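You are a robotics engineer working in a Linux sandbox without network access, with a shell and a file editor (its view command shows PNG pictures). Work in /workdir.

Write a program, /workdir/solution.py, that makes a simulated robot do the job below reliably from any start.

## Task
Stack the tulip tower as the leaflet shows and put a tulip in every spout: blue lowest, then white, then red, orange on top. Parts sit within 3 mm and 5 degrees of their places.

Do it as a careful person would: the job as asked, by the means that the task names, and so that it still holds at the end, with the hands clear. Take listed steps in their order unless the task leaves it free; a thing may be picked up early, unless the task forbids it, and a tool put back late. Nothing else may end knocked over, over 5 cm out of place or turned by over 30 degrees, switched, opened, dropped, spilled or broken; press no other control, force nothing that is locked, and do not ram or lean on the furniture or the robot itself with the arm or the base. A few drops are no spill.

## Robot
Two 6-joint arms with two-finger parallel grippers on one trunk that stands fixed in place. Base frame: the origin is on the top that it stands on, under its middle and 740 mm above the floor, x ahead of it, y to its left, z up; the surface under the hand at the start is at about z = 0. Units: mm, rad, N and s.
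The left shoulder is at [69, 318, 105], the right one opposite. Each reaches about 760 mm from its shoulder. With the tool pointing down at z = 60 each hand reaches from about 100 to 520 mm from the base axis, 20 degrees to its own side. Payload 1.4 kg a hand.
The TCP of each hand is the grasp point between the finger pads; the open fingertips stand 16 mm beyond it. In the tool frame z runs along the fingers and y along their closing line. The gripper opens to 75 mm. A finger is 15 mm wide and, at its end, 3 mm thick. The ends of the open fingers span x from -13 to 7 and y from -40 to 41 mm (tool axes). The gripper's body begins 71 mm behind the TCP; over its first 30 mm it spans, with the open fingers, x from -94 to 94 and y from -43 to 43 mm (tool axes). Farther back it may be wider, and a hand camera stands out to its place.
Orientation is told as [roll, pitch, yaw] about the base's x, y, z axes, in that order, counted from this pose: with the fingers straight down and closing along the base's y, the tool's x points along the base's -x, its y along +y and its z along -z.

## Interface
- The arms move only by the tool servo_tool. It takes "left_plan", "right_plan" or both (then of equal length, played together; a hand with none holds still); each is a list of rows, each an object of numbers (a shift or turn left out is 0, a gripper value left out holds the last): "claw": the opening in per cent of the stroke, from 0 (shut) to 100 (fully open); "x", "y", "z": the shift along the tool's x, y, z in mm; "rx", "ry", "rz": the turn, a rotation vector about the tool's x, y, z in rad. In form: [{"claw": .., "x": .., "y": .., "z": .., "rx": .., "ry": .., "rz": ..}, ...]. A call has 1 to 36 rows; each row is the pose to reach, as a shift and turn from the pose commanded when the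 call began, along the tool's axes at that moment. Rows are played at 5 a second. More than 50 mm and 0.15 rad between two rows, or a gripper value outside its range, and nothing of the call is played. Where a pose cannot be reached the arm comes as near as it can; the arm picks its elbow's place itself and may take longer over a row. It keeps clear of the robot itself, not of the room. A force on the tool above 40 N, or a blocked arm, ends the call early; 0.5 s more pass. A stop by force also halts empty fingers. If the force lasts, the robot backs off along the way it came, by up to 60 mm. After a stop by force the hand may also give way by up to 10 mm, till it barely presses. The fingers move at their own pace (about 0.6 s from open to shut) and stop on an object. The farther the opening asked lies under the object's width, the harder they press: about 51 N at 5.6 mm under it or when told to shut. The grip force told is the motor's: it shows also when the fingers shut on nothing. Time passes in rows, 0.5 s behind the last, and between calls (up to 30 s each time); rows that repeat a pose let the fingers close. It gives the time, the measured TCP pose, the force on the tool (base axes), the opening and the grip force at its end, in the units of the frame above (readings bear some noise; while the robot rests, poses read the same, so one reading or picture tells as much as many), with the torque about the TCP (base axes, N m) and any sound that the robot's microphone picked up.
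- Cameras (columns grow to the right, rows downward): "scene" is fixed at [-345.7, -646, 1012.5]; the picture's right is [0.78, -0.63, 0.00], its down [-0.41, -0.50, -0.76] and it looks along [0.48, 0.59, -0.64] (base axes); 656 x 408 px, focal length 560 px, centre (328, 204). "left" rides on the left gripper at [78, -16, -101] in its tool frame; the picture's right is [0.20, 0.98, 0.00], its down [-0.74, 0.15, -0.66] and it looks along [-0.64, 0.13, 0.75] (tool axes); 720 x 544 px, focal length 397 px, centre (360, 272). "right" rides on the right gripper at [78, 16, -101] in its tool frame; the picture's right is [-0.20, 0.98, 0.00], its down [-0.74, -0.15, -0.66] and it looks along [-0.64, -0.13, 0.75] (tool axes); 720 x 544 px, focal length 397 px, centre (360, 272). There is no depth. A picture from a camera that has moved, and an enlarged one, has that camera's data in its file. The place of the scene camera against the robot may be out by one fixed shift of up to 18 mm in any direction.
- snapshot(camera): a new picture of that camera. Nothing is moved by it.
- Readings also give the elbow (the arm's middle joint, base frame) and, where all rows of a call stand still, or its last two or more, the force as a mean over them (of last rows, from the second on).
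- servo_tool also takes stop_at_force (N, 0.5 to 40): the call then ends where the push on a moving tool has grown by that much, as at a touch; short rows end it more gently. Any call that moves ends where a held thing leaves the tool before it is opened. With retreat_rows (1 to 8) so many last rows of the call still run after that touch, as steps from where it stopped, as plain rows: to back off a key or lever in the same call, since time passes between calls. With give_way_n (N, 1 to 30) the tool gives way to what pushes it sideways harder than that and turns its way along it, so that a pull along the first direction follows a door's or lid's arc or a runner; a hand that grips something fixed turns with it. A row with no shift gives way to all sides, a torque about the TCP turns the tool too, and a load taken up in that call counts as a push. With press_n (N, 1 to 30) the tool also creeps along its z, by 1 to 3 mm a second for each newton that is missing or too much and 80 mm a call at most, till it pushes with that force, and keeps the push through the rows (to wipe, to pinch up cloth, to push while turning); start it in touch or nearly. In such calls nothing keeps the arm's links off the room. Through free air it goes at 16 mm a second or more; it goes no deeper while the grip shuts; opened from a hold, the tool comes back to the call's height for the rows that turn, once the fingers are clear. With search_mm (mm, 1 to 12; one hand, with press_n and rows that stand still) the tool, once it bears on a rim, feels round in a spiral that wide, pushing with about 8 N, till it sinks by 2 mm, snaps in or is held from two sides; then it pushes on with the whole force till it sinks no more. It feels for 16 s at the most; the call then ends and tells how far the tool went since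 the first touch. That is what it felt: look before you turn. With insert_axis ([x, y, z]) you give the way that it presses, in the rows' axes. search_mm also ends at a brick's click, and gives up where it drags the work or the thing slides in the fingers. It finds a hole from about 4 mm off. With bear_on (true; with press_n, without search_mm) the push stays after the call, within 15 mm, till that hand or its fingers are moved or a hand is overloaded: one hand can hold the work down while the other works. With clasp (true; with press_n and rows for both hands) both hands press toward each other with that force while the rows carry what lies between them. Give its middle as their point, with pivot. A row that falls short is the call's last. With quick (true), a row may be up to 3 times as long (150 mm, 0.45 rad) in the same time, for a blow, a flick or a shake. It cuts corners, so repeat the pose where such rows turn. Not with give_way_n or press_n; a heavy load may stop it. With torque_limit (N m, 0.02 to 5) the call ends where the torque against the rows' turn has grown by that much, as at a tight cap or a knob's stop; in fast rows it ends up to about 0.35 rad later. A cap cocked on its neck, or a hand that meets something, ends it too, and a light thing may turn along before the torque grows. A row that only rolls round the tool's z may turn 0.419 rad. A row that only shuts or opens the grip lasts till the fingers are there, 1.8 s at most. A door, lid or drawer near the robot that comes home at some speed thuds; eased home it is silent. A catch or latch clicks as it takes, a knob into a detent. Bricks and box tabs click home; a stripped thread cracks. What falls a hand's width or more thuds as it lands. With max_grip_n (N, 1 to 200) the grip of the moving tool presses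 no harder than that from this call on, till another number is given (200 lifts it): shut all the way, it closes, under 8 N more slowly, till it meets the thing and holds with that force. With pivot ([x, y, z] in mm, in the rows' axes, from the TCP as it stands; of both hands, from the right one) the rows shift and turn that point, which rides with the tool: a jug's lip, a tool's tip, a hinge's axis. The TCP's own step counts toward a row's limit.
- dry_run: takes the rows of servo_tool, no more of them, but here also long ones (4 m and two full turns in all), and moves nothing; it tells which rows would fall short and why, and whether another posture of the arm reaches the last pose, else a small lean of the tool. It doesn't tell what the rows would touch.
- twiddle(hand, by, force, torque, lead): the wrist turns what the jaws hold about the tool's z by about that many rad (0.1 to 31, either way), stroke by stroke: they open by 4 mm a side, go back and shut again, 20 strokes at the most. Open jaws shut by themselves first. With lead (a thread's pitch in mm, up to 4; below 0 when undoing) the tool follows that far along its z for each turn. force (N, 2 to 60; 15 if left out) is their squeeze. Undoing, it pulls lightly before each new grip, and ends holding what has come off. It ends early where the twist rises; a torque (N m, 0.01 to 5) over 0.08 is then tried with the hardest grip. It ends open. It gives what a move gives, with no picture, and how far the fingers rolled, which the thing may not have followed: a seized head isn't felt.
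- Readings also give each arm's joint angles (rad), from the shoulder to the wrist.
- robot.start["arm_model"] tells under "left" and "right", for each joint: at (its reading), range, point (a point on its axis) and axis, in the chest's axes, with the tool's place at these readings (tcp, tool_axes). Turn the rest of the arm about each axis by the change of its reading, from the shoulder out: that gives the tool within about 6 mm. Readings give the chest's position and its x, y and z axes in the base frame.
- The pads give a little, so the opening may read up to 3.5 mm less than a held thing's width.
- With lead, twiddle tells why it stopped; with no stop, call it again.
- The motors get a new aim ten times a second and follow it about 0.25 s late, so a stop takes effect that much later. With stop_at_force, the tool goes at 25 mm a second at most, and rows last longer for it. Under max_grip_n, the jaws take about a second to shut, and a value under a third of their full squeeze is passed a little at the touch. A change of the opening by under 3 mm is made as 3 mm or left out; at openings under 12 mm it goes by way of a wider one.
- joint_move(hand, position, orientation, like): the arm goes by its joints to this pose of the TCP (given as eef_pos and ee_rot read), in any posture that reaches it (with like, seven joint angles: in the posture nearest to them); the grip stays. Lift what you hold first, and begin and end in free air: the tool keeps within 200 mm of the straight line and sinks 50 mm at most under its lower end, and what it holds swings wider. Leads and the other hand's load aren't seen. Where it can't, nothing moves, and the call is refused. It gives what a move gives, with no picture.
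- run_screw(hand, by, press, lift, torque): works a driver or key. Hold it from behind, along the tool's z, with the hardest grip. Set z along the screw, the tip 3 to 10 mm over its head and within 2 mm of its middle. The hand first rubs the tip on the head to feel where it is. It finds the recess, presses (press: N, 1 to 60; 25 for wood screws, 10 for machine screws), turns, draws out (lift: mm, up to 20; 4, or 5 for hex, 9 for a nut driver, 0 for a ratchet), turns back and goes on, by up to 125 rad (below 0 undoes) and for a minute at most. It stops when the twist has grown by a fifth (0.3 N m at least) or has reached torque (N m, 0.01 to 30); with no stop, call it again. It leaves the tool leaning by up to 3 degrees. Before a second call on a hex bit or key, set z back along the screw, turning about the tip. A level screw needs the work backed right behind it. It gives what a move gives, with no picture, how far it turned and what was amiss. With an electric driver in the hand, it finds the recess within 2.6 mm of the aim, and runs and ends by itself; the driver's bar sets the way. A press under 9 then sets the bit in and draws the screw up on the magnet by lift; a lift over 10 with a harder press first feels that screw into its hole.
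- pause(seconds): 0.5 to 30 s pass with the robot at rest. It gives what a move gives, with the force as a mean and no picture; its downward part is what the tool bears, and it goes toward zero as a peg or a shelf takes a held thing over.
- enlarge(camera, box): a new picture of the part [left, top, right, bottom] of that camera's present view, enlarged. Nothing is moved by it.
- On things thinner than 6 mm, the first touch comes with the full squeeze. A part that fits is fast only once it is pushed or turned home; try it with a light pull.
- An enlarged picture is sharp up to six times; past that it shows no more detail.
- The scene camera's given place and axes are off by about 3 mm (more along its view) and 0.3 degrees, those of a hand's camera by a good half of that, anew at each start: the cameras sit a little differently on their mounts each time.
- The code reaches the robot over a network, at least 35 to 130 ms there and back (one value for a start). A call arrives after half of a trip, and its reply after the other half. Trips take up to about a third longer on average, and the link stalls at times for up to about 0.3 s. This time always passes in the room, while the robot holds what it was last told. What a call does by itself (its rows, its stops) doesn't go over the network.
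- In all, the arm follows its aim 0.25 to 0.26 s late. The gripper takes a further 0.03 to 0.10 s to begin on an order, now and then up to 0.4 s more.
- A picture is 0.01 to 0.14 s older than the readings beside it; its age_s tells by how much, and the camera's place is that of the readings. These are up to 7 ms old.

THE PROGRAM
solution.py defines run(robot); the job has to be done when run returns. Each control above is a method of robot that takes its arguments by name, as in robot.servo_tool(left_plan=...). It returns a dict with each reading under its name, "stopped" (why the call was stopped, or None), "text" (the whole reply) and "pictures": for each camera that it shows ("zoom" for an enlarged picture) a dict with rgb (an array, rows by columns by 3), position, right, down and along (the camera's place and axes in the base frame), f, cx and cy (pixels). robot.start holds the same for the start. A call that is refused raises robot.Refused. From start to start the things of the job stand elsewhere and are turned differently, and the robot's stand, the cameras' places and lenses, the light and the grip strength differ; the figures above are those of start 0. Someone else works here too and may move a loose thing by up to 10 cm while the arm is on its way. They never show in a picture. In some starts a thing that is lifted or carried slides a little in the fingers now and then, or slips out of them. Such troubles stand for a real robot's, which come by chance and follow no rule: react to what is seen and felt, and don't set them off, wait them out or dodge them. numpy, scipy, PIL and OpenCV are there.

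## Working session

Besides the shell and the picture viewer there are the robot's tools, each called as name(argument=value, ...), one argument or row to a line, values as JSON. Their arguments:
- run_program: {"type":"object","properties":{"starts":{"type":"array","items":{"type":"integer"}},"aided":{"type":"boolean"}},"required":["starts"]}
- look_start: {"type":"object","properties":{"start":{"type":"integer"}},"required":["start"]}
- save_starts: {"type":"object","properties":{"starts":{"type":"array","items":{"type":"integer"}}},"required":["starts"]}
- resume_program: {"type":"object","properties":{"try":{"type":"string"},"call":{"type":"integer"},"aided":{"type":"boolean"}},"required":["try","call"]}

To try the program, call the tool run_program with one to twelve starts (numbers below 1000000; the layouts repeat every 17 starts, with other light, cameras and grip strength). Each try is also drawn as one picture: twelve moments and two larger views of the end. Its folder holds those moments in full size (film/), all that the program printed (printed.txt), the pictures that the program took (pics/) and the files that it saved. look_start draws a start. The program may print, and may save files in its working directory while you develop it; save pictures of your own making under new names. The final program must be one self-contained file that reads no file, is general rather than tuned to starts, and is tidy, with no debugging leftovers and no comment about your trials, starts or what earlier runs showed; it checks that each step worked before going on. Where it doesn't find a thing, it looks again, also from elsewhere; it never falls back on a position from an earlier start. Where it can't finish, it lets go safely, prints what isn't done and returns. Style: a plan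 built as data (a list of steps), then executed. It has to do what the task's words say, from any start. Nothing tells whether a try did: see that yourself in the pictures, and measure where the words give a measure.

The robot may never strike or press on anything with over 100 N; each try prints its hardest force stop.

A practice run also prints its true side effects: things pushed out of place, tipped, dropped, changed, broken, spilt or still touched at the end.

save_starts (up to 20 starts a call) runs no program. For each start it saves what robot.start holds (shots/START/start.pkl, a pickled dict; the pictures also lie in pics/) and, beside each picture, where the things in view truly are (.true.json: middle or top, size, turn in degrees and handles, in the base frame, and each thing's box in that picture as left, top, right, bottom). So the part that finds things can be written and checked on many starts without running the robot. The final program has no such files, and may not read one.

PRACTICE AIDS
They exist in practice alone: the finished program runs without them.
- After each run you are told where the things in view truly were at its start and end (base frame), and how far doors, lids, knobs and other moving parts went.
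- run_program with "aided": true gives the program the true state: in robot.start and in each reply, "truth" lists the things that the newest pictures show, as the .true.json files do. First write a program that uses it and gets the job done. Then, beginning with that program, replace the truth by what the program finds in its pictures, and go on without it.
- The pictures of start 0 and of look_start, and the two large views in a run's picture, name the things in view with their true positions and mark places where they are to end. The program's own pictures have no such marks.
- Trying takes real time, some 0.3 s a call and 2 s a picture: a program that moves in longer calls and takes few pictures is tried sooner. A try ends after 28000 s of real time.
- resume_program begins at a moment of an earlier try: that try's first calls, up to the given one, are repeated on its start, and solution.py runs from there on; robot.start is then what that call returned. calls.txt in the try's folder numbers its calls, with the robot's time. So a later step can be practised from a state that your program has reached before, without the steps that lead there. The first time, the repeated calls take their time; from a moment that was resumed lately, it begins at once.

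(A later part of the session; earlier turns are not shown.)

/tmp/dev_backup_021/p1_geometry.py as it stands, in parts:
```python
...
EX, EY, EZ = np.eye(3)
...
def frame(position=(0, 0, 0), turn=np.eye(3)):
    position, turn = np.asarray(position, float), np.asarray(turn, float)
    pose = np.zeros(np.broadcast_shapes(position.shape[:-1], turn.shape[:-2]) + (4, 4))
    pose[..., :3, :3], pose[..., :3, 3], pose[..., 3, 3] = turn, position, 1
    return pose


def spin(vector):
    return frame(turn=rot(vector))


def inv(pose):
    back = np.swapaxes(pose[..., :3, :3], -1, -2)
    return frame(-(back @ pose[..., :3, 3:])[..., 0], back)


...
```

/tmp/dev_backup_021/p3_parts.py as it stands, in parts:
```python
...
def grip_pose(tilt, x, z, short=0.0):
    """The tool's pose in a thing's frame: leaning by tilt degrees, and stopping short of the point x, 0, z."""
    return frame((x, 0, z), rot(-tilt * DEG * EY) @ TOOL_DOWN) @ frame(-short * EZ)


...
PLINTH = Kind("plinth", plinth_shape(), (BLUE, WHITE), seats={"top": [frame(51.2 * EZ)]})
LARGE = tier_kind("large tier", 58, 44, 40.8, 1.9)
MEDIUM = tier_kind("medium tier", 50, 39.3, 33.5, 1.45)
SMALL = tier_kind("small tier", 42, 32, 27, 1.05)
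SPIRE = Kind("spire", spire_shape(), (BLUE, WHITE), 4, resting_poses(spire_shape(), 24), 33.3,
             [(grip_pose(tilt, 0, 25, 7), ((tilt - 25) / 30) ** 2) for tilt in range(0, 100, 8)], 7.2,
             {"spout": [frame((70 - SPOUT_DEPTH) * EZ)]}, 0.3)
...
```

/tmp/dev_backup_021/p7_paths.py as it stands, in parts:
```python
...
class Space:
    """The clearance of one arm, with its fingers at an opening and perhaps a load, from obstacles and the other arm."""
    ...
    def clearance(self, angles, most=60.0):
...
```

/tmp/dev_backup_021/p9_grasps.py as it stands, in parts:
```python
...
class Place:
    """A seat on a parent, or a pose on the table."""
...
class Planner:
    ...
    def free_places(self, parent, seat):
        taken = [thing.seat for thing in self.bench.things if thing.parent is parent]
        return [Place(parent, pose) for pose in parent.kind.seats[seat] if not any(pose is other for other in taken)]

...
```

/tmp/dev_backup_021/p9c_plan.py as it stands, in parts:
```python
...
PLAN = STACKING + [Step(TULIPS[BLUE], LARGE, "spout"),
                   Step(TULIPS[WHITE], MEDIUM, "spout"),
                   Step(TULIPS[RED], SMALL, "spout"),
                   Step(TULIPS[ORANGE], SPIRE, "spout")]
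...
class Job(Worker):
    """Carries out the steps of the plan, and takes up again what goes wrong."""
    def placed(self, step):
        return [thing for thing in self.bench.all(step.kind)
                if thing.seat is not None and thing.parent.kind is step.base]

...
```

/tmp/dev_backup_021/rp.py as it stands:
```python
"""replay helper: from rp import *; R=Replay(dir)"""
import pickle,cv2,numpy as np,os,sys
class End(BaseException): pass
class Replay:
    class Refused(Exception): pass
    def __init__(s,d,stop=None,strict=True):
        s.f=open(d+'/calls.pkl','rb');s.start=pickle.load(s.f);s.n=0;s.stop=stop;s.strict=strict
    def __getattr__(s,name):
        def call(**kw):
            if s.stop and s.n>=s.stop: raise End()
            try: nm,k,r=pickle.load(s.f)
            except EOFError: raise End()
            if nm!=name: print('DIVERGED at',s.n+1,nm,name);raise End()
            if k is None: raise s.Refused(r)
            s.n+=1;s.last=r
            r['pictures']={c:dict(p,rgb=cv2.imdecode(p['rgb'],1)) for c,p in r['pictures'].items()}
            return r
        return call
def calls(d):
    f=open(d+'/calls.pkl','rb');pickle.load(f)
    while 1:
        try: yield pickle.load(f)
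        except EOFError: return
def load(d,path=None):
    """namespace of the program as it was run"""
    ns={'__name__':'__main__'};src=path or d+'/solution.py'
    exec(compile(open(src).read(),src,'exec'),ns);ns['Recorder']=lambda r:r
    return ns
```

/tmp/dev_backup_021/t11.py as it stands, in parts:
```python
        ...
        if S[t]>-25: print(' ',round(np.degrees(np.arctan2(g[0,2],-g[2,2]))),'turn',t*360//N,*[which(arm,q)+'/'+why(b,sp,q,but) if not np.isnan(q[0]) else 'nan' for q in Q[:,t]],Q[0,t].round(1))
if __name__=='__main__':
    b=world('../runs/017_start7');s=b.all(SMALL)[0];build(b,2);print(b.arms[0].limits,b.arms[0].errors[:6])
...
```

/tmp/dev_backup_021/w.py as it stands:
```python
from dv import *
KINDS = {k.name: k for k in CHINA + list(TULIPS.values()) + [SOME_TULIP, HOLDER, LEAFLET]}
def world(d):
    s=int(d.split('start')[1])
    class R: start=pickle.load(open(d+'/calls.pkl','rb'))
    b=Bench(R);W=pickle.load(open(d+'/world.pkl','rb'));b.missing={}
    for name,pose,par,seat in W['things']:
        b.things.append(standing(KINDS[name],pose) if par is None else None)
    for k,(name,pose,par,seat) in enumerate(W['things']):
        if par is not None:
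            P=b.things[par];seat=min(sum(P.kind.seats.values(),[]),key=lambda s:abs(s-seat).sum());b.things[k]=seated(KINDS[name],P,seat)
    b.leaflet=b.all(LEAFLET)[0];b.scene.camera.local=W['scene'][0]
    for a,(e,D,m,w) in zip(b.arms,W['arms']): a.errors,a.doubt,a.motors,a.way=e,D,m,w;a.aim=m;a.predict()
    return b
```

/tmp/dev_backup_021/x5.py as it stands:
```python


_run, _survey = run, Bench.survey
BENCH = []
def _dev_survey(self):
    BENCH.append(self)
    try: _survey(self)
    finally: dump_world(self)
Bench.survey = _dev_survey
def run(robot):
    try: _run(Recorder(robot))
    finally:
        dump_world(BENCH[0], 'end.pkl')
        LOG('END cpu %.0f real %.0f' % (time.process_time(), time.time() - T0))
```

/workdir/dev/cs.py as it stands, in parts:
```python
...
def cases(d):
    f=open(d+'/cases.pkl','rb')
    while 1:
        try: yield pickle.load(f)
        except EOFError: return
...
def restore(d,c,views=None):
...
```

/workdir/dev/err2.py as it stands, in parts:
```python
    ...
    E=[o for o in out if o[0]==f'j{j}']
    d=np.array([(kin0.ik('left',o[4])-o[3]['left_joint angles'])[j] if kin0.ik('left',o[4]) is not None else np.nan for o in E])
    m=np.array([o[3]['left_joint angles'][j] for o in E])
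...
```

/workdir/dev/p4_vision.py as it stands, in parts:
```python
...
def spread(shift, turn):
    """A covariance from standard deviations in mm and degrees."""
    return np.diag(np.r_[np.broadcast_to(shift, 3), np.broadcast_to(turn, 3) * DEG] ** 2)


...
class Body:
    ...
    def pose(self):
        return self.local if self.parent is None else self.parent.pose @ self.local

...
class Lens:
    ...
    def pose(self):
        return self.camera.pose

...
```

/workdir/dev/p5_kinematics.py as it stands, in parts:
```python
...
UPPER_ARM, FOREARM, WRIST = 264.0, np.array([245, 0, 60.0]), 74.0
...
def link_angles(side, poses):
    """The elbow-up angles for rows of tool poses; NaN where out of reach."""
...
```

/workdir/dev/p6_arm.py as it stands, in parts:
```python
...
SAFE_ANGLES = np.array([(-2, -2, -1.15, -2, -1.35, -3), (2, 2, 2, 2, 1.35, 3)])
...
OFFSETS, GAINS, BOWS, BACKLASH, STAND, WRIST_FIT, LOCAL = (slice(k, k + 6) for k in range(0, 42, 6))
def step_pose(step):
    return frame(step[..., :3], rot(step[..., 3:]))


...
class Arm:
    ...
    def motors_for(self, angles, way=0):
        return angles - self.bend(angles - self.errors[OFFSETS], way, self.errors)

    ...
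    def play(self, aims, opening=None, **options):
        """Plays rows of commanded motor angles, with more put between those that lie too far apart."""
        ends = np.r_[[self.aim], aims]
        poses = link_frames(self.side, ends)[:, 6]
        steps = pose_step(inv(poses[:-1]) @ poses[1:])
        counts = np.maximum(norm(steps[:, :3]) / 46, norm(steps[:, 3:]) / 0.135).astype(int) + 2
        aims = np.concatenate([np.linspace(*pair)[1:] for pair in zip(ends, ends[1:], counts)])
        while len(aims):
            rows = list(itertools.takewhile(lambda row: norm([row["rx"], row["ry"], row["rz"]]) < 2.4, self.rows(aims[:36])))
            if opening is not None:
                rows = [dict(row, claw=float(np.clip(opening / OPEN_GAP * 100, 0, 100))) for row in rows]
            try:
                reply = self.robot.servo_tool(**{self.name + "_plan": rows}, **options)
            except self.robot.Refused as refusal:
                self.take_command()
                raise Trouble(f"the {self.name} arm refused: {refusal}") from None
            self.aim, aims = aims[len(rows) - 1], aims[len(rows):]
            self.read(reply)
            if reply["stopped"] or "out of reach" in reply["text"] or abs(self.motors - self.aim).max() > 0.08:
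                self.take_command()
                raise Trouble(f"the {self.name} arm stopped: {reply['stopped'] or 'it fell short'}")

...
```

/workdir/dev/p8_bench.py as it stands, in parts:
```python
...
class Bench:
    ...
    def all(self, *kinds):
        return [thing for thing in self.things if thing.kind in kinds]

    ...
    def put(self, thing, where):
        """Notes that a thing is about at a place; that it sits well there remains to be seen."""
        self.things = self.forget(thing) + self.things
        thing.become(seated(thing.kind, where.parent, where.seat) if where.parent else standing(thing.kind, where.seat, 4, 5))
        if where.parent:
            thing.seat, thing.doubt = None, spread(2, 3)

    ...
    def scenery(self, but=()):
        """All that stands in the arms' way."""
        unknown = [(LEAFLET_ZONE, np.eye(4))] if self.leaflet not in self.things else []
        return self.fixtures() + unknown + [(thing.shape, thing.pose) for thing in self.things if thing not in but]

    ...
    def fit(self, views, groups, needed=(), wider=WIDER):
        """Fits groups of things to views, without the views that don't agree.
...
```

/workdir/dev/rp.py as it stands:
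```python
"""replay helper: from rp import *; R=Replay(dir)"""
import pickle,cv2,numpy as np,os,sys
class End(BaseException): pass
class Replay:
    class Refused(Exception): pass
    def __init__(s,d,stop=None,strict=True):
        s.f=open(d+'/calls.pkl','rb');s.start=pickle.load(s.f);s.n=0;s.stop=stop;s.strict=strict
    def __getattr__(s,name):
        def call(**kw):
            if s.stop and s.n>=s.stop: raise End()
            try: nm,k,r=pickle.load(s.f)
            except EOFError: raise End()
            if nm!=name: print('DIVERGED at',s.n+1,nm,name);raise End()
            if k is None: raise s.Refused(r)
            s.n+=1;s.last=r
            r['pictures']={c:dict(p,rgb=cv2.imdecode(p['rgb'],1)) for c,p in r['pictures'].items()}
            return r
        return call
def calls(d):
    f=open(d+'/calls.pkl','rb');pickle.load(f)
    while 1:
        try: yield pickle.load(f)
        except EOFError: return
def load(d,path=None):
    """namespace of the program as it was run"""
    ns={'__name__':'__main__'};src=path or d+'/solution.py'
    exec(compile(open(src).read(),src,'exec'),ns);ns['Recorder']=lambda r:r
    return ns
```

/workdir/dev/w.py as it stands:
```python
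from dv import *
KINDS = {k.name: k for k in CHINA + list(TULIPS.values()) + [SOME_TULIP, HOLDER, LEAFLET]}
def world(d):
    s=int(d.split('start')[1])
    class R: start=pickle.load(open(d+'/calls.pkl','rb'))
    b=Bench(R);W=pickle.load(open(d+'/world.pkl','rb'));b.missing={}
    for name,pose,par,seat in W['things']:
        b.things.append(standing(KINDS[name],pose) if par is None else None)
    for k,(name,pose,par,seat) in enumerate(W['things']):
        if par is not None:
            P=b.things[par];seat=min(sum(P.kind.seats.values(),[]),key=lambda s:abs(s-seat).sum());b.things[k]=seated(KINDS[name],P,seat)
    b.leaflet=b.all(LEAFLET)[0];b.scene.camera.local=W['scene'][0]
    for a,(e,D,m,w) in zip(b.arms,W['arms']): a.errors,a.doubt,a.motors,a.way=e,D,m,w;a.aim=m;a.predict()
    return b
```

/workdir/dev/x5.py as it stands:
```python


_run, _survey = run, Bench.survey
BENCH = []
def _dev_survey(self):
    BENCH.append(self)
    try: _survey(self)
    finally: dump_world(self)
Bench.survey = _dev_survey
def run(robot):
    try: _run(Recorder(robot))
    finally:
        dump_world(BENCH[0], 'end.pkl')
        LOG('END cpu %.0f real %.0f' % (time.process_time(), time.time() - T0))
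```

```bash
cd /workdir/dev; cat t8.py | head -30; cat t11.py | head -30; cat > t14.py <<'E'
from w import *
def raw(arm,poses):
    hand=step_pose(arm.errors[WRIST_FIT]+arm.errors[LOCAL]);return link_angles(arm.side,inv(step_pose(arm.errors[STAND]))@poses@inv(hand))
def build(b,upto):
    J=Job(b)
    for step in PLAN[:upto]:
        for goal in J.planner.free_places(b.all(step.base)[0],step.seat):
            th=[x for x in b.all(step.kind) if x not in J.placed(step)][0];b.put(th,goal);th.seat=goal.seat
def margins(arm,q):
    m=arm.motors_for(q);p=np.cumsum(m[...,1:4],-1);out=20+UPPER_ARM*np.sin(p[...,0])+FOREARM[0]*np.cos(p[...,1])+FOREARM[2]*np.sin(p[...,1])+WRIST*np.cos(p[...,2])
    lo,hi=np.maximum(arm.limits[0],SAFE_ANGLES[0]),np.minimum(arm.limits[1],SAFE_ANGLES[1])
    return np.nan_to_num(np.c_[np.minimum(m-lo,hi-m)-.02,(out-40)/200],nan=-9),m
if __name__=='__main__':
  b=world('../runs/021_start7');build(b,6);N=72;turns=spin(EZ*np.arange(N)[:,None]*2*np.pi/N);t=b.all(SMALL)[0]
  print(b.arms[0].limits,t.pose[:3,3])
  for seat in t.kind.seats['spout']:
    p=t.pose@seat
    if p[0,2]<0 and p[1,2]>0:
      w=Place(t,seat);print(p[:3,2],p[:3,3])
      for arm in b.arms:
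        sp=Space(arm,b.scenery(),38)
        for rise in (40,50):
          for short in (9,0,-15,-28,-40):
            best=[]
            for tilt in range(-60,141,5):
                g=grip_pose(tilt,0,98,short);T=w.pose@turns@g
                Q=np.array([raw(arm,frame(s*w.up)@T) for s in (0,rise)]);M=np.array([margins(arm,q)[0] for q in Q]).min(0);C=np.array([sp.clearance(np.nan_to_num(q)) for q in Q]).min(0)
                S=np.minimum(M.min(1),C/100);j=S.argmax();best.append((S[j],tilt,j*5,M[j],C[j],Q[0,j]))
            best.sort(key=lambda r:-r[0]);r=best[0]
            print(arm.name,rise,short,'%.2f tilt %d turn %d'%r[:3],r[3],'c%.0f'%r[4],r[5],'| tilts ok',[x[1] for x in best if x[0]>0.02])
E
export OMP_NUM_THREADS=1 OPENBLAS_NUM_THREADS=1; python t14.py
```

```text
from w import *
def why(b,sp,q,but):
    """closest bead/obstacle"""
    P=sp.points(q[None])[0];res=[]
    names=['mast','pedL','pedR']+[t.kind.name for t in b.things if t not in but]
    for n,ob in zip(names,b.scenery(but)):
        d=Solids([ob]).distance(P,sp.radii+40)-sp.radii;res.append((d.min(),n,d.argmin()))
    d=P[:,2]-sp.radii;res.append((d.min(),'table',d.argmin()))
    c=sp.clearance(q[None])[0];m=min(res)
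    if c<m[0]-.1: return '%.0f:own'%c
    k=m[2];n6=len(sp.radii)-len(sp.beads[6]);nh=len(HANDS[1].beads)
    part='link' if k<n6 else 'finger' if k>=n6+nh else 'cam' if k==n6+nh-1 else 'hand'
    return '%.0f:%s-%s'%(c,part,m[1][:6])
def diag(b,kind,where,but,label,arms=None):
    for arm in arms or b.arms:
        sp=Space(arm,b.scenery(but),kind.opening);turns=spin(EZ*np.arange(kind.turns)[:,None]*2*np.pi/kind.turns);out=[]
        for g,_ in kind.grips:
            T=where.pose@turns@g;f=T[:,:3,2];best=None
            Q=[arm.solve(frame(s)@T,0.0) for s in (0*f,0*f+where.up*(where.entry(kind)+CLEAR),unit(where.up-f)*HOVER,-f*HOVER)]
            for t in range(len(T)):
                qs=[q[t] for q in Q]
                if np.isnan(qs[0][0]): continue
                c=[-99 if np.isnan(q[0]) else min(sp.clearance(q[None])[0],300*arm.leeway(q)) for q in qs]
                s=min(c[0],c[1],max(c[2],c[3]))
                if best is None or s>best[0]: best=(s,qs,c)
            if best:
                s,qs,c=best;k=c.index(s)
                out.append('%d[%d %s]'%(round(np.degrees(np.arctan2(g[0,2],-g[2,2]))),k,'reach' if s==-99 else why(b,sp,qs[k],but)+',%.2f'%arm.leeway(qs[k])))
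        print(label,arm.name[0],*out)
def build(b,upto=4):
from t8 import *
def raw(arm,T):
    hand=step_pose(arm.errors[WRIST_FIT]+arm.errors[LOCAL]);return link_angles(arm.side,inv(step_pose(arm.errors[STAND]))@T@inv(hand))
def which(arm,q):
    m=arm.motors_for(q);lo,hi=np.maximum(arm.limits[0],SAFE_ANGLES[0]),np.minimum(arm.limits[1],SAFE_ANGLES[1])
    d=np.r_[m-lo,hi-m]-.02;L=arm.leeway(q);k=d.argmin()
    return '%.2f%s'%(L,'out' if L<d[k]-1e-6 else 'j%d%s'%(k%6,'-+'[k//6]))
def diag2(b,kind,where,but,arm,N=72,tilts=None):
    sp=Space(arm,b.scenery(but),kind.opening);turns=spin(EZ*np.arange(N)[:,None]*2*np.pi/N)
    for g,_ in kind.grips:
        T=where.pose@turns@g;f=T[:,:3,2]
        Q=np.array([raw(arm,frame(s)@T) for s in (0*f,0*f+where.up*(where.entry(kind)+CLEAR),unit(where.up-f)*where.hover,-f*where.hover)])
        L=np.nan_to_num(arm.leeway(Q),nan=-9);C=np.array([np.nan_to_num(sp.clearance(np.nan_to_num(q)),nan=-99) for q in Q]);S=np.minimum(L*100,C)
        S=np.minimum(np.minimum(S[0],S[1]),np.maximum(S[2],S[3]));t=S.argmax()
        if S[t]>-25: print(' ',round(np.degrees(np.arctan2(g[0,2],-g[2,2]))),'turn',t*360//N,*[which(arm,q)+'/'+why(b,sp,q,but) if not np.isnan(q[0]) else 'nan' for q in Q[:,t]],Q[0,t].round(1))
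if __name__=='__main__':
    b=world('../runs/017_start7');s=b.all(SMALL)[0];build(b,2);print(b.arms[0].limits,b.arms[0].errors[:6])
    print('tipped',s.pose[:3].round(2).tolist());diag2(b,SMALL,Place(None,s.pose),[s],b.arms[0],4)
    b=world('../runs/017_start7');build(b)
    for k in (LARGE,MEDIUM,SMALL):
        t=b.all(k)[0]
        for seat in t.kind.seats['spout']:
            p=t.pose@seat
            if (p[0,2]<0 and p[1,2]>0): print(k.name);diag2(b,SOME_TULIP,Place(t,seat),[],b.arms[0])
[[-3.02 -1.54 -1.54 -1.54 -1.54 -2.06]
 [ 2.58  2.06  1.48  1.54  1.54  2.06]] [243.75 296.19 151.6 ]
[-0.41  0.4   0.82] [219.85 319.81 172.91]
left 40 9 -0.04 tilt 55 turn 305 [ 1.07  0.67  1.21 -0.02  0.95  0.78 -0.04] c18 [ 0.26 -0.85  0.27  1.51  0.4  -1.24] | tilts ok []
left 40 0 -0.01 tilt 55 turn 305 [ 1.07  0.66  1.16  0.02  1.    0.85 -0.01] c10 [ 0.35 -0.86  0.31  1.46  0.35 -1.17] | tilts ok []
left 40 -15 0.05 tilt 50 turn 295 [0.7  0.61 1.06 0.05 0.88 1.36 0.05] c5 [ 0.87 -0.91  0.42  1.3  -0.15 -0.67] | tilts ok [50, 55]
left 40 -28 0.07 tilt 50 turn 280 [0.52 0.57 0.95 0.09 0.57 1.69 0.08] c7 [ 1.13 -0.96  0.53  1.19 -0.52 -0.33] | tilts ok [50, 45, 55, 60]
left 40 -40 0.09 tilt 55 turn 260 [0.37 0.51 0.8  0.11 0.2  1.72 0.11] c9 [ 1.36 -1.01  0.67  1.06 -0.94 -0.04] | tilts ok [55, 50, 45, 60, 40, 70, 65]
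left 50 9 -0.05 tilt 55 turn 305 [ 0.9   0.67  1.17 -0.05  0.95  0.78 -0.03] c18 [ 0.26 -0.85  0.27  1.51  0.4  -1.24] | tilts ok []
left 50 0 -0.01 tilt 55 turn 305 [ 0.93  0.66  1.16 -0.01  1.    0.85 -0.  ] c10 [ 0.35 -0.86  0.31  1.46  0.35 -1.17] | tilts ok []
left 50 -15 0.02 tilt 55 turn 300 [0.81 0.6  1.06 0.08 1.05 1.07 0.02] c3 [ 0.54 -0.93  0.41  1.31  0.19 -0.95] | tilts ok [55]
left 50 -28 0.05 tilt 50 turn 285 [0.53 0.57 0.96 0.06 0.65 1.57 0.08] c5 [ 1.03 -0.95  0.51  1.2  -0.38 -0.46] | tilts ok [50, 55, 60]
left 50 -40 0.09 tilt 55 turn 265 [0.36 0.49 0.81 0.1  0.26 1.79 0.09] c9 [ 1.28 -1.03  0.66  1.04 -0.81 -0.15] | tilts ok [55, 50, 60, 45, 70, 65]
right 40 9 0.14 tilt 95 turn 270 [0.36 0.99 0.17 1.17 0.55 1.35 2.53] c14 [ 1.59  0.85 -0.57 -0.37 -0.75 -0.68] | tilts ok [95, 100, 105, 110, 115, 120, 125]
right 40 0 0.13 tilt 100 turn 270 [0.38 1.01 0.3  1.02 0.63 1.29 2.52] c13 [ 1.57  0.85 -0.51 -0.52 -0.67 -0.73] | tilts ok [100, 105, 110, 115, 95, 120, 125]
right 40 -15 0.12 tilt 100 turn 275 [0.41 0.96 0.14 1.16 0.73 1.36 2.54] c12 [ 1.54  0.87 -0.6  -0.38 -0.58 -0.67] | tilts ok [100, 105, 110, 115, 120]
right 40 -28 0.12 tilt 105 turn 275 [0.43 0.94 0.15 1.06 0.8  1.32 2.57] c12 [ 1.52  0.9  -0.61 -0.48 -0.5  -0.71] | tilts ok [105, 110, 115]
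right 40 -40 0.10 tilt 110 turn 275 [0.45 0.89 0.11 0.97 0.88 1.29 2.6 ] c10 [ 1.5   0.95 -0.64 -0.57 -0.42 -0.74] | tilts ok [110, 115]
right 50 9 0.13 tilt 100 turn 265 [0.35 0.95 0.2  0.89 0.54 1.21 2.54] c13 [ 1.6   0.88 -0.51 -0.64 -0.76 -0.81] | tilts ok [100, 105, 110, 115, 120, 95, 125]
right 50 0 0.13 tilt 100 turn 270 [0.37 0.97 0.17 1.02 0.62 1.29 2.52] c13 [ 1.57  0.85 -0.51 -0.52 -0.67 -0.73] | tilts ok [100, 105, 110, 115, 120, 125]
right 50 -15 0.12 tilt 105 turn 275 [0.41 0.99 0.23 1.   0.78 1.31 2.51] c12 [ 1.53  0.84 -0.49 -0.54 -0.51 -0.71] | tilts ok [105, 110, 115, 120]
right 50 -28 0.10 tilt 110 turn 275 [0.43 0.95 0.2  0.91 0.86 1.28 2.54] c10 [ 1.51  0.89 -0.52 -0.63 -0.43 -0.74] | tilts ok [110, 115, 105]
right 50 -40 0.03 tilt 115 turn 275 [0.45 0.89 0.13 0.84 0.94 1.26 2.58] c3 [ 1.49  0.94 -0.57 -0.7  -0.35 -0.76] | tilts ok [115]
```

```bash
cd /workdir/dev; cat > f5.py <<'E'
from cs import *
import sys
for d in sys.argv[1:]:
    rows={};print(d)
    for c in cases(d):
        th=c['things'];names=[t[0] for t in th]
        if len(c['views'])<3 or 'spire' not in names: continue
        sp=th[names.index('spire')]
        if sp[5] is None or c['stack'][1]!='confirm': continue
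        b,views,groups,needed=restore(d,c)
        for k in (LARGE,MEDIUM,SMALL,SPIRE): t=b.all(k)[0];t.play=spread((1.5,1.5,.3),(.1,.1,1.2))
        r=b.fit(views,groups,needed,[])
        if not r: continue
        P=b.all(PLINTH)[0].pose;off=[(b.all(k)[0].pose@np.r_[0,0,30,1]-P[:,3])[:2] for k in (LARGE,MEDIUM,SMALL,SPIRE)]
        n=needed[0];print(c['k'],n.kind.name[:5],np.round(-n.pose[:2,2]/.6,1),'|',*[o.round(1) for o in off])
E
export OMP_NUM_THREADS=1 OPENBLAS_NUM_THREADS=1; python f5.py ../runs/021_start{9,3} ../runs/020_start6
```

```text
../runs/021_start9
54 blue  [-0.8  0.7] | [0.3 0. ] [ 0.3 -0.9] [ 0.6 -1.4] [ 1.7 -1. ]
61 blue  [-0.8 -0.7] | [ 0.2 -0.1] [ 0.3 -0.9] [ 0.6 -1.4] [ 1.4 -1.2]
67 blue  [ 0.7 -0.8] | [ 0.7 -0.5] [ 0.8 -1.3] [ 1.1 -1.8] [ 2.  -1.6]
75 blue  [0.7 0.7] | [ 0.6 -0.4] [ 0.7 -1.2] [ 1.  -1.6] [ 1.5 -1.2]
82 white [-0.7 -0.7] | [0.  0.1] [ 0.1 -0.8] [ 0.4 -1.3] [ 1.2 -1.3]
90 white [-0.7  0.8] | [ 0.7 -0.6] [ 0.7 -1.3] [ 1.  -1.8] [ 1.7 -1.8]
96 white [ 0.7 -0.8] | [ 0.3 -0.6] [ 0.4 -1.3] [ 0.7 -1.7] [ 1.5 -1.7]
102 white [0.7 0.8] | [ 0.4 -0.5] [1.3 0.2] [ 1.4 -0.2] [ 2.1 -0.5]
109 red t [-0.8 -0.7] | [-0.1 -0.1] [ 0.5 -0.2] [ 0.7 -0.3] [ 1.5 -0.2]
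116 red t [-0.7  0.8] | [ 0.  -0.1] [0.5 0.3] [0.8 0.2] [1.4 0.1]
122 red t [ 0.7 -0.7] | [ 0.1 -0.1] [0.7 0.5] [1.2 0.2] [1.8 0.4]
128 red t [0.7 0.7] | [ 0.5 -0.6] [ 1.1 -0.2] [ 1.7 -0.2] [ 2.8 -0.4]
134 orang [ 0.1 -0.1] | [-0.2  0. ] [ 0.1 -0.1] [0.6 0.1] [1.5 0.5]
../runs/021_start3
44 blue  [-0.7 -0.8] | [-0.3  0.1] [ 0.3 -0.7] [ 0.5 -1.4] [ 0.6 -1.6]
51 blue  [-0.8  0.7] | [0.1 0.7] [0.8 0.1] [ 1.  -0.6] [ 1.  -0.9]
57 blue  [ 0.7 -0.7] | [0.4 0. ] [ 1.  -0.7] [ 1.1 -1.2] [ 1.2 -1.6]
63 blue  [0.8 0.7] | [0.5 0.4] [ 1.1 -0.4] [ 1.3 -1.2] [ 1.5 -1. ]
70 white [-0.7 -0.8] | [-0.2  0.1] [ 0.5 -0.6] [ 0.6 -1.3] [ 0.7 -1.6]
77 white [-0.7  0.7] | [0.3 0.2] [ 0.8 -0.4] [ 1.  -1.1] [ 0.9 -1.6]
83 white [ 0.7 -0.7] | [0.5 0.1] [ 1.  -0.8] [ 1.2 -1.4] [ 1.4 -1.6]
90 white [0.7 0.7] | [0.1 0. ] [ 0.7 -0.4] [ 1.  -1.1] [ 1.1 -1.4]
97 red t [-0.7 -0.8] | [-0.3 -0.1] [0.2 0. ] [ 0.6 -0.1] [ 0.6 -0.3]
104 red t [-0.7  0.7] | [0.1 0.2] [ 0.5 -0.4] [0.8 0.2] [ 0.9 -0.3]
110 red t [ 0.7 -0.7] | [-0.2 -0.2] [ 0.2 -0.9] [ 0.8 -1.6] [ 1.  -1.8]
116 red t [0.7 0.7] | [0.3 0.3] [ 0.7 -0.5] [1.1 0.2] [ 1.1 -0.1]
122 orang [0.  0.1] | [-0.2  0.1] [-0.4 -0.1] [0.  0.6] [ 0.2 -0.5]
../runs/020_start6
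41 blue  [-0.7  0.7] | [-0.  -0.3] [0.1 0.2] [ 0.4 -0.5] [ 0.8 -0.8]
48 blue  [-0.7 -0.7] | [-0.6  0. ] [0.1 0.5] [ 0.7 -1. ] [0.5 0. ]
54 blue  [ 0.7 -0.7] | [ 0.3 -0.3] [0.8 0.3] [ 1.  -0.3] [ 1.4 -0.6]
60 blue  [0.7 0.7] | [ 0.2 -0.3] [0.8 0.2] [ 0.9 -0.6] [ 1.3 -0.7]
67 white [-0.7 -0.7] | [ 0.2 -0.4] [0.7 0.2] [ 0.9 -0.6] [ 1.2 -0.8]
79 white [-0.7  0.7] | [ 0.1 -0.1] [0.5 0.3] [ 0.8 -0.5] [ 1.  -0.7]
85 white [ 0.7 -0.7] | [ 0.2 -0.2] [ 0.7 -0. ] [ 0.6 -1.1] [ 1.2 -1.3]
93 white [0.7 0.7] | [ 0.5 -0.2] [1.  0.7] [ 1.3 -0.1] [ 1.7 -0.5]
100 red t [-0.7 -0.7] | [ 0.3 -0.5] [1.  0.1] [ 1.3 -0.8] [ 1.7 -0.9]
108 red t [-0.7  0.7] | [-0.1 -0.2] [0.5 0.4] [0.4 0.2] [0.8 0.3]
114 red t [ 0.8 -0.7] | [ 0.4 -0.4] [1.1 0.5] [ 1.2 -0.3] [1.6 0.2]
126 red t [0.8 0.7] | [ 0.1 -0.1] [0.7 0.6] [1.5 1.1] [1.8 1.4]
132 orang [ 0.1 -0.1] | [-0.1 -0.3] [0.4 0.4] [1.2 0.9] [1.6 1.4]
```

```bash
cd /workdir/runs/021_start7; grep -n -v '^  recog' dev.log | cut -c1-170 | sed -n '40,84p'; cd /workdir/dev; python - <<'E'
from rp import *
import re
n=0
for name,kw,r in calls('../runs/021_start7'):
    if kw is None: continue
    n+=1
    if name=='servo_tool' and 'reach' in r['text']: print(n,len(list(kw.values())[0]),r['text'][:420].replace('\n',' '),r['left_joint angles'])
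E
```

```text
74:ITEM small tier left -45 15+17 None call 137 cpu 56 real 380
75:  fit 27 call 143 l:0.80/679 | small:0.66/83 0.3s
76:  fit 28 call 145 l:0.77/473 | small:0.67/91 0.3s
77:TROUBLE 149 the left arm stopped: it fell short
78:ITEM small tier left -45 23+17 None call 149 cpu 59 real 409
79:  fit 29 call 152 l:0.79/679 | small:0.68/83 0.3s
80:  fit 30 call 154 l:0.77/452 | small:0.67/84 0.3s
81:TROUBLE 158 the left arm stopped: it fell short
82:ITEM small tier left -50 45+16 None call 158 cpu 63 real 430
83:  fit 31 call 161 l:0.78/628 | small:0.64/87 0.3s
84:  fit 32 call 163 l:0.74/336 | small:0.66/82 0.3s
85:  fit 33 call 165 l:0.66/131 | small:0.64/95 0.2s
86:  fit 34 call 173 l:0.66/877 r:0.76/526 s:0.69/128 |  | r [ 1.4 -1.6  3.6] [ 0.9 -0.5  0. ] 1.2s
87:   misfit [ 1.8 18.7  0.3]
88:  fit 35 call 178 l:0.67/711 r:0.78/621 s:0.64/145 |  1.0s
89:   misfit [ 1.3 -0.2  0.5]
90:  fit 36 call 183 l:0.66/851 r:0.74/375 s:0.67/110 | small:0.65/113 | small [ 1.2 -1.2 -0.2] [0.  0.  0.1] 0.8s
91:   after True [ 1.7 -0.2  0. ]
92:ITEM small tier left 40 1+0 medium tier call 183 cpu 70 real 503
93:  fit 37 call 189 l:0.71/625 | small:0.65/60 holde:0.41/49 | l [-2.  -1.3  0.1] [ 0.1 -0.1 -0.4] 0.3s
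94:  fit 38 call 191 l:0.65/589 | small:0.03/71 holde:0.34/51 0.3s
95:  fit 38 call 191 l:0.65/590 | small:0.03/71 holde:0.32/51 0.8s
96:  fit 38 REJECTED
97:TROUBLE 192 the small tier is not where it was
103:ITEM small tier left 40 2+0 medium tier call 198 cpu 76 real 542
104:  fit 39 call 201 l:0.71/606 | holde:0.27/49 small:0.59/39 | small [-1.9  0.7  0. ] [ 0. -0.  0.] 0.3s
105:  fit 40 call 203 l:0.70/582 | holde:0.27/48 small:0.61/65 | small [-0.8  0.   0.2] [ 0. -0. -0.] 0.3s
106:  fit 41 call 205 l:0.68/492 | holde:0.24/47 small:0.54/70 0.3s
107:  fit 42 call 212 l:0.66/350 r:0.72/541 s:0.66/551 | mediu:0.67/261 small:0.67/771 0.9s
108:   misfit [ 1.7 25.4  1.2]
109:  fit 43 call 216 l:0.68/394 r:0.71/534 s:0.65/523 | mediu:0.72/279 small:0.66/768 0.9s
110:   misfit [ 0.9 13.4  0.1]
111:  fit 44 call 220 l:0.71/434 r:0.73/548 s:0.65/495 | mediu:0.73/295 small:0.68/804 0.9s
112:   misfit [ 1.1 -0.3  1. ]
113:  fit 45 call 225 l:0.69/194 r:0.75/321 s:0.66/372 | small:0.69/304 0.7s
114:   after True [ 0.7 -0.6  0.2]
115:ITEM spire left 24 0+0 None call 225 cpu 84 real 607
116:  fit 46 call 231 l:0.68/405 | spire:0.48/108 | spire [-0.2  5.   0. ] [-0.  -0.   0.6] 0.2s
117:  fit 47 call 233 l:0.70/435 | spire:0.54/115 | spire [-0.9  0.3 -0. ] [-0.   0.  -0.1] 0.2s
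118:  fit 48 call 235 l:0.61/267 | spire:0.51/132 0.2s
119:TROUBLE 242 the left arm stopped: it fell short
120:ITEM spire left 24 0+0 None call 242 cpu 87 real 649
121:  fit 49 call 250 l:0.62/727 r:0.74/632 s:0.65/484 |  0.9s
122:   misfit [ 4.6 18.3  1.2]
123:  fit 50 call 255 l:0.63/707 r:0.76/689 s:0.58/489 |  0.9s
146 11 time_s: 235.3 left_eef_pos: [96.5, 435.5, 66.0] left_ee_rot: [-0.013, -0.042, 0.773] left_wrist_force: [-0.4, 0.2, 2.3] left_ft_torque: [-0.07, -0.07, -0.04] left_finger_gap: 62.4 left_gripper_force: 0.0 left_joint angles: [-1.21, -0.377, 0.0, 2.358, 1.127, 1.543, -0.436] left_elbow: [33.1, 228.0, 351.1] left hand out of reach, approached as far as the arm can: row 7 (row 7: the arm would meet the robot's body; short [-1.21, -0.377, 0.0, 2.358, 1.127, 1.543, -0.436]
155 11 time_s: 250.7 left_eef_pos: [96.6, 435.3, 65.6] left_ee_rot: [-0.016, -0.036, 0.771] left_wrist_force: [-0.4, -0.9, 2.1] left_ft_torque: [-0.04, 0.05, 0.01] left_finger_gap: 62.4 left_gripper_force: 0.1 left_joint angles: [-1.208, -0.37, 0.0, 2.356, 1.129, 1.541, -0.436] left_elbow: [33.0, 229.1, 350.9] left hand out of reach, approached as far as the arm can: row 8 (row 8: the arm would meet the robot's body; short  [-1.208, -0.37, 0.0, 2.356, 1.129, 1.541, -0.436]
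240 18 time_s: 398.2 left_eef_pos: [108.5, -168.6, 63.3] left_ee_rot: [-0.199, -0.4, -0.527] left_wrist_force: [0.2, 4.8, -1.7] left_ft_torque: [0.12, -0.07, -0.03] left_finger_gap: 32.2 left_gripper_force: 44.8 left_joint angles: [1.466, 0.525, 0.0, 1.426, 0.789, 1.763, 0.86] left_elbow: [76.0, 148.8, 333.9] left hand out of reach, approached as far as the arm can: row 4 (row 4: the arm would meet the robot's body; short b [1.466, 0.525, 0.0, 1.426, 0.789, 1.763, 0.86]
```

```bash
cd /workdir/dev; ls -la; cat mk.sh; wc -l p*.py z_dev.py x5.py
```

```text
total 788
drwxr-xr-x 2 agent agent   4096 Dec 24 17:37 .
drwxr-xr-x 8 agent agent   4096 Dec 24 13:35 ..
-rw-r--r-- 1 agent agent   2345 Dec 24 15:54 acc.py
-rw-r--r-- 1 agent agent   1191 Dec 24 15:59 acc2.py
-rw-r--r-- 1 agent agent   1355 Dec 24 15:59 acc3.py
-rw-r--r-- 1 agent agent   3277 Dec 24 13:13 cal0.py
-rw-r--r-- 1 agent agent   3076 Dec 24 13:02 cal1.py
-rw-r--r-- 1 agent agent    874 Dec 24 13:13 cal2.py
-rw-r--r-- 1 agent agent   1366 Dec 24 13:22 cal3.py
-rw-r--r-- 1 agent agent   2044 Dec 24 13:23 cal4.py
-rw-r--r-- 1 agent agent   1789 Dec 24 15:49 cases.py
-rw-r--r-- 1 agent agent   1386 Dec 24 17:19 cs.py
-rw-r--r-- 1 agent agent   1361 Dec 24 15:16 drv.py
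-rw-r--r-- 1 agent agent    494 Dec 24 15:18 drv2.py
-rw-r--r-- 1 agent agent   1370 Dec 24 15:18 drv3.py
-rw-r--r-- 1 agent agent   1662 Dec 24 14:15 dv.py
-rw-r--r-- 1 agent agent    359 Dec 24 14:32 ed.py
-rw-r--r-- 1 agent agent 218484 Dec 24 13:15 err0.pkl
-rw-r--r-- 1 agent agent   1775 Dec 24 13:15 err1.py
-rw-r--r-- 1 agent agent 218484 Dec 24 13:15 err17.pkl
-rw-r--r-- 1 agent agent   2016 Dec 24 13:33 err2.py
-rw-r--r-- 1 agent agent   1890 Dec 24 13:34 err3.py
-rw-r--r-- 1 agent agent   1716 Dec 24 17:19 f1.py
-rw-r--r-- 1 agent agent    581 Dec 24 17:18 f2.py
-rw-r--r-- 1 agent agent   1322 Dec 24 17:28 f3.py
-rw-r--r-- 1 agent agent    541 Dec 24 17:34 f4.py
-rw-r--r-- 1 agent agent    744 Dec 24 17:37 f5.py
-rw-r--r-- 1 agent agent    198 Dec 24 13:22 g1.py
-rw-r--r-- 1 agent agent   1106 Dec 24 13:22 g2.py
-rw-r--r-- 1 agent agent    294 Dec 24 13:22 g3.py
-rw-r--r-- 1 agent agent    936 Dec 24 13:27 g4.py
-rw-r--r-- 1 agent agent   3460 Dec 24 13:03 kin0.py
-rwxr-xr-x 1 agent agent    239 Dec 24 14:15 mk.sh
-rw-r--r-- 1 agent agent   2595 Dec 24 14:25 p1_geometry.py
-rw-r--r-- 1 agent agent   9888 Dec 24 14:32 p2_shapes.py
-rw-r--r-- 1 agent agent   6576 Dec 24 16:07 p3_parts.py
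-rw-r--r-- 1 agent agent  16930 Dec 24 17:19 p4_vision.py
-rw-r--r-- 1 agent agent   5467 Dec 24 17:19 p4b_finding.py
-rw-r--r-- 1 agent agent   5190 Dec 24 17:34 p5_kinematics.py
-rw-r--r-- 1 agent agent  12857 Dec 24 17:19 p6_arm.py
-rw-r--r-- 1 agent agent   6131 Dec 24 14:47 p7_paths.py
-rw-r--r-- 1 agent agent  16534 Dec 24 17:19 p8_bench.py
-rw-r--r-- 1 agent agent   7937 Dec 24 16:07 p9_grasps.py
-rw-r--r-- 1 agent agent  10371 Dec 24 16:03 p9b_handling.py
-rw-r--r-- 1 agent agent   6515 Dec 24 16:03 p9c_plan.py
-rw-r--r-- 1 agent agent   1808 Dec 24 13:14 par.pkl
-rw-r--r-- 1 agent agent    459 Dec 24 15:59 pl.py
-rw-r--r-- 1 agent agent   1146 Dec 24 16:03 rp.py
-rw-r--r-- 1 agent agent   2124 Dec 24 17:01 s1.py
-rw-r--r-- 1 agent agent   1004 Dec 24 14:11 t1.py
-rw-r--r-- 1 agent agent   1188 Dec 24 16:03 t10.py
-rw-r--r-- 1 agent agent   1701 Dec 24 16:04 t11.py
-rw-r--r-- 1 agent agent   1396 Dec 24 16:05 t12.py
-rw-r--r-- 1 agent agent    872 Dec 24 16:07 t13.py
-rw-r--r-- 1 agent agent   1818 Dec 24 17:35 t14.py
-rw-r--r-- 1 agent agent    389 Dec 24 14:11 t2.py
-rw-r--r-- 1 agent agent   1337 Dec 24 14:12 t3.py
-rw-r--r-- 1 agent agent   1501 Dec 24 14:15 t4.py
-rw-r--r-- 1 agent agent    327 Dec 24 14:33 t5.py
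-rw-r--r-- 1 agent agent    591 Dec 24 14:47 t6.py
-rw-r--r-- 1 agent agent   1086 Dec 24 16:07 t7.py
-rw-r--r-- 1 agent agent   2467 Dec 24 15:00 t8.py
-rw-r--r-- 1 agent agent   1026 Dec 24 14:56 t9.py
-rw-r--r-- 1 agent agent    810 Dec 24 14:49 w.py
-rw-r--r-- 1 agent agent   1636 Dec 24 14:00 x1.py
-rw-r--r-- 1 agent agent   1622 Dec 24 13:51 x2.py
-rw-r--r-- 1 agent agent   2398 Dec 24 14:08 x3.py
-rw-r--r-- 1 agent agent    315 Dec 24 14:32 x4.py
-rw-r--r-- 1 agent agent    353 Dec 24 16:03 x5.py
-rw-r--r-- 1 agent agent   4082 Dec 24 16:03 z_dev.py
#!/bin/bash
# usage: mk.sh [extra files]  -> /workdir/solution.py
cd /workdir/dev
cat $(ls p[0-9]*_*.py | tr _ ! | LC_ALL=C sort | tr ! _) "$@" > /workdir/solution.py
python -m py_compile /workdir/solution.py && wc -l /workdir/solution.py
    97 p1_geometry.py
   171 p2_shapes.py
   158 p3_parts.py
   339 p4_vision.py
   110 p4b_finding.py
   105 p5_kinematics.py
   238 p6_arm.py
   113 p7_paths.py
   294 p8_bench.py
   162 p9_grasps.py
   215 p9b_handling.py
   146 p9c_plan.py
     7 pl.py
    72 z_dev.py
    14 x5.py
  2241 total
```

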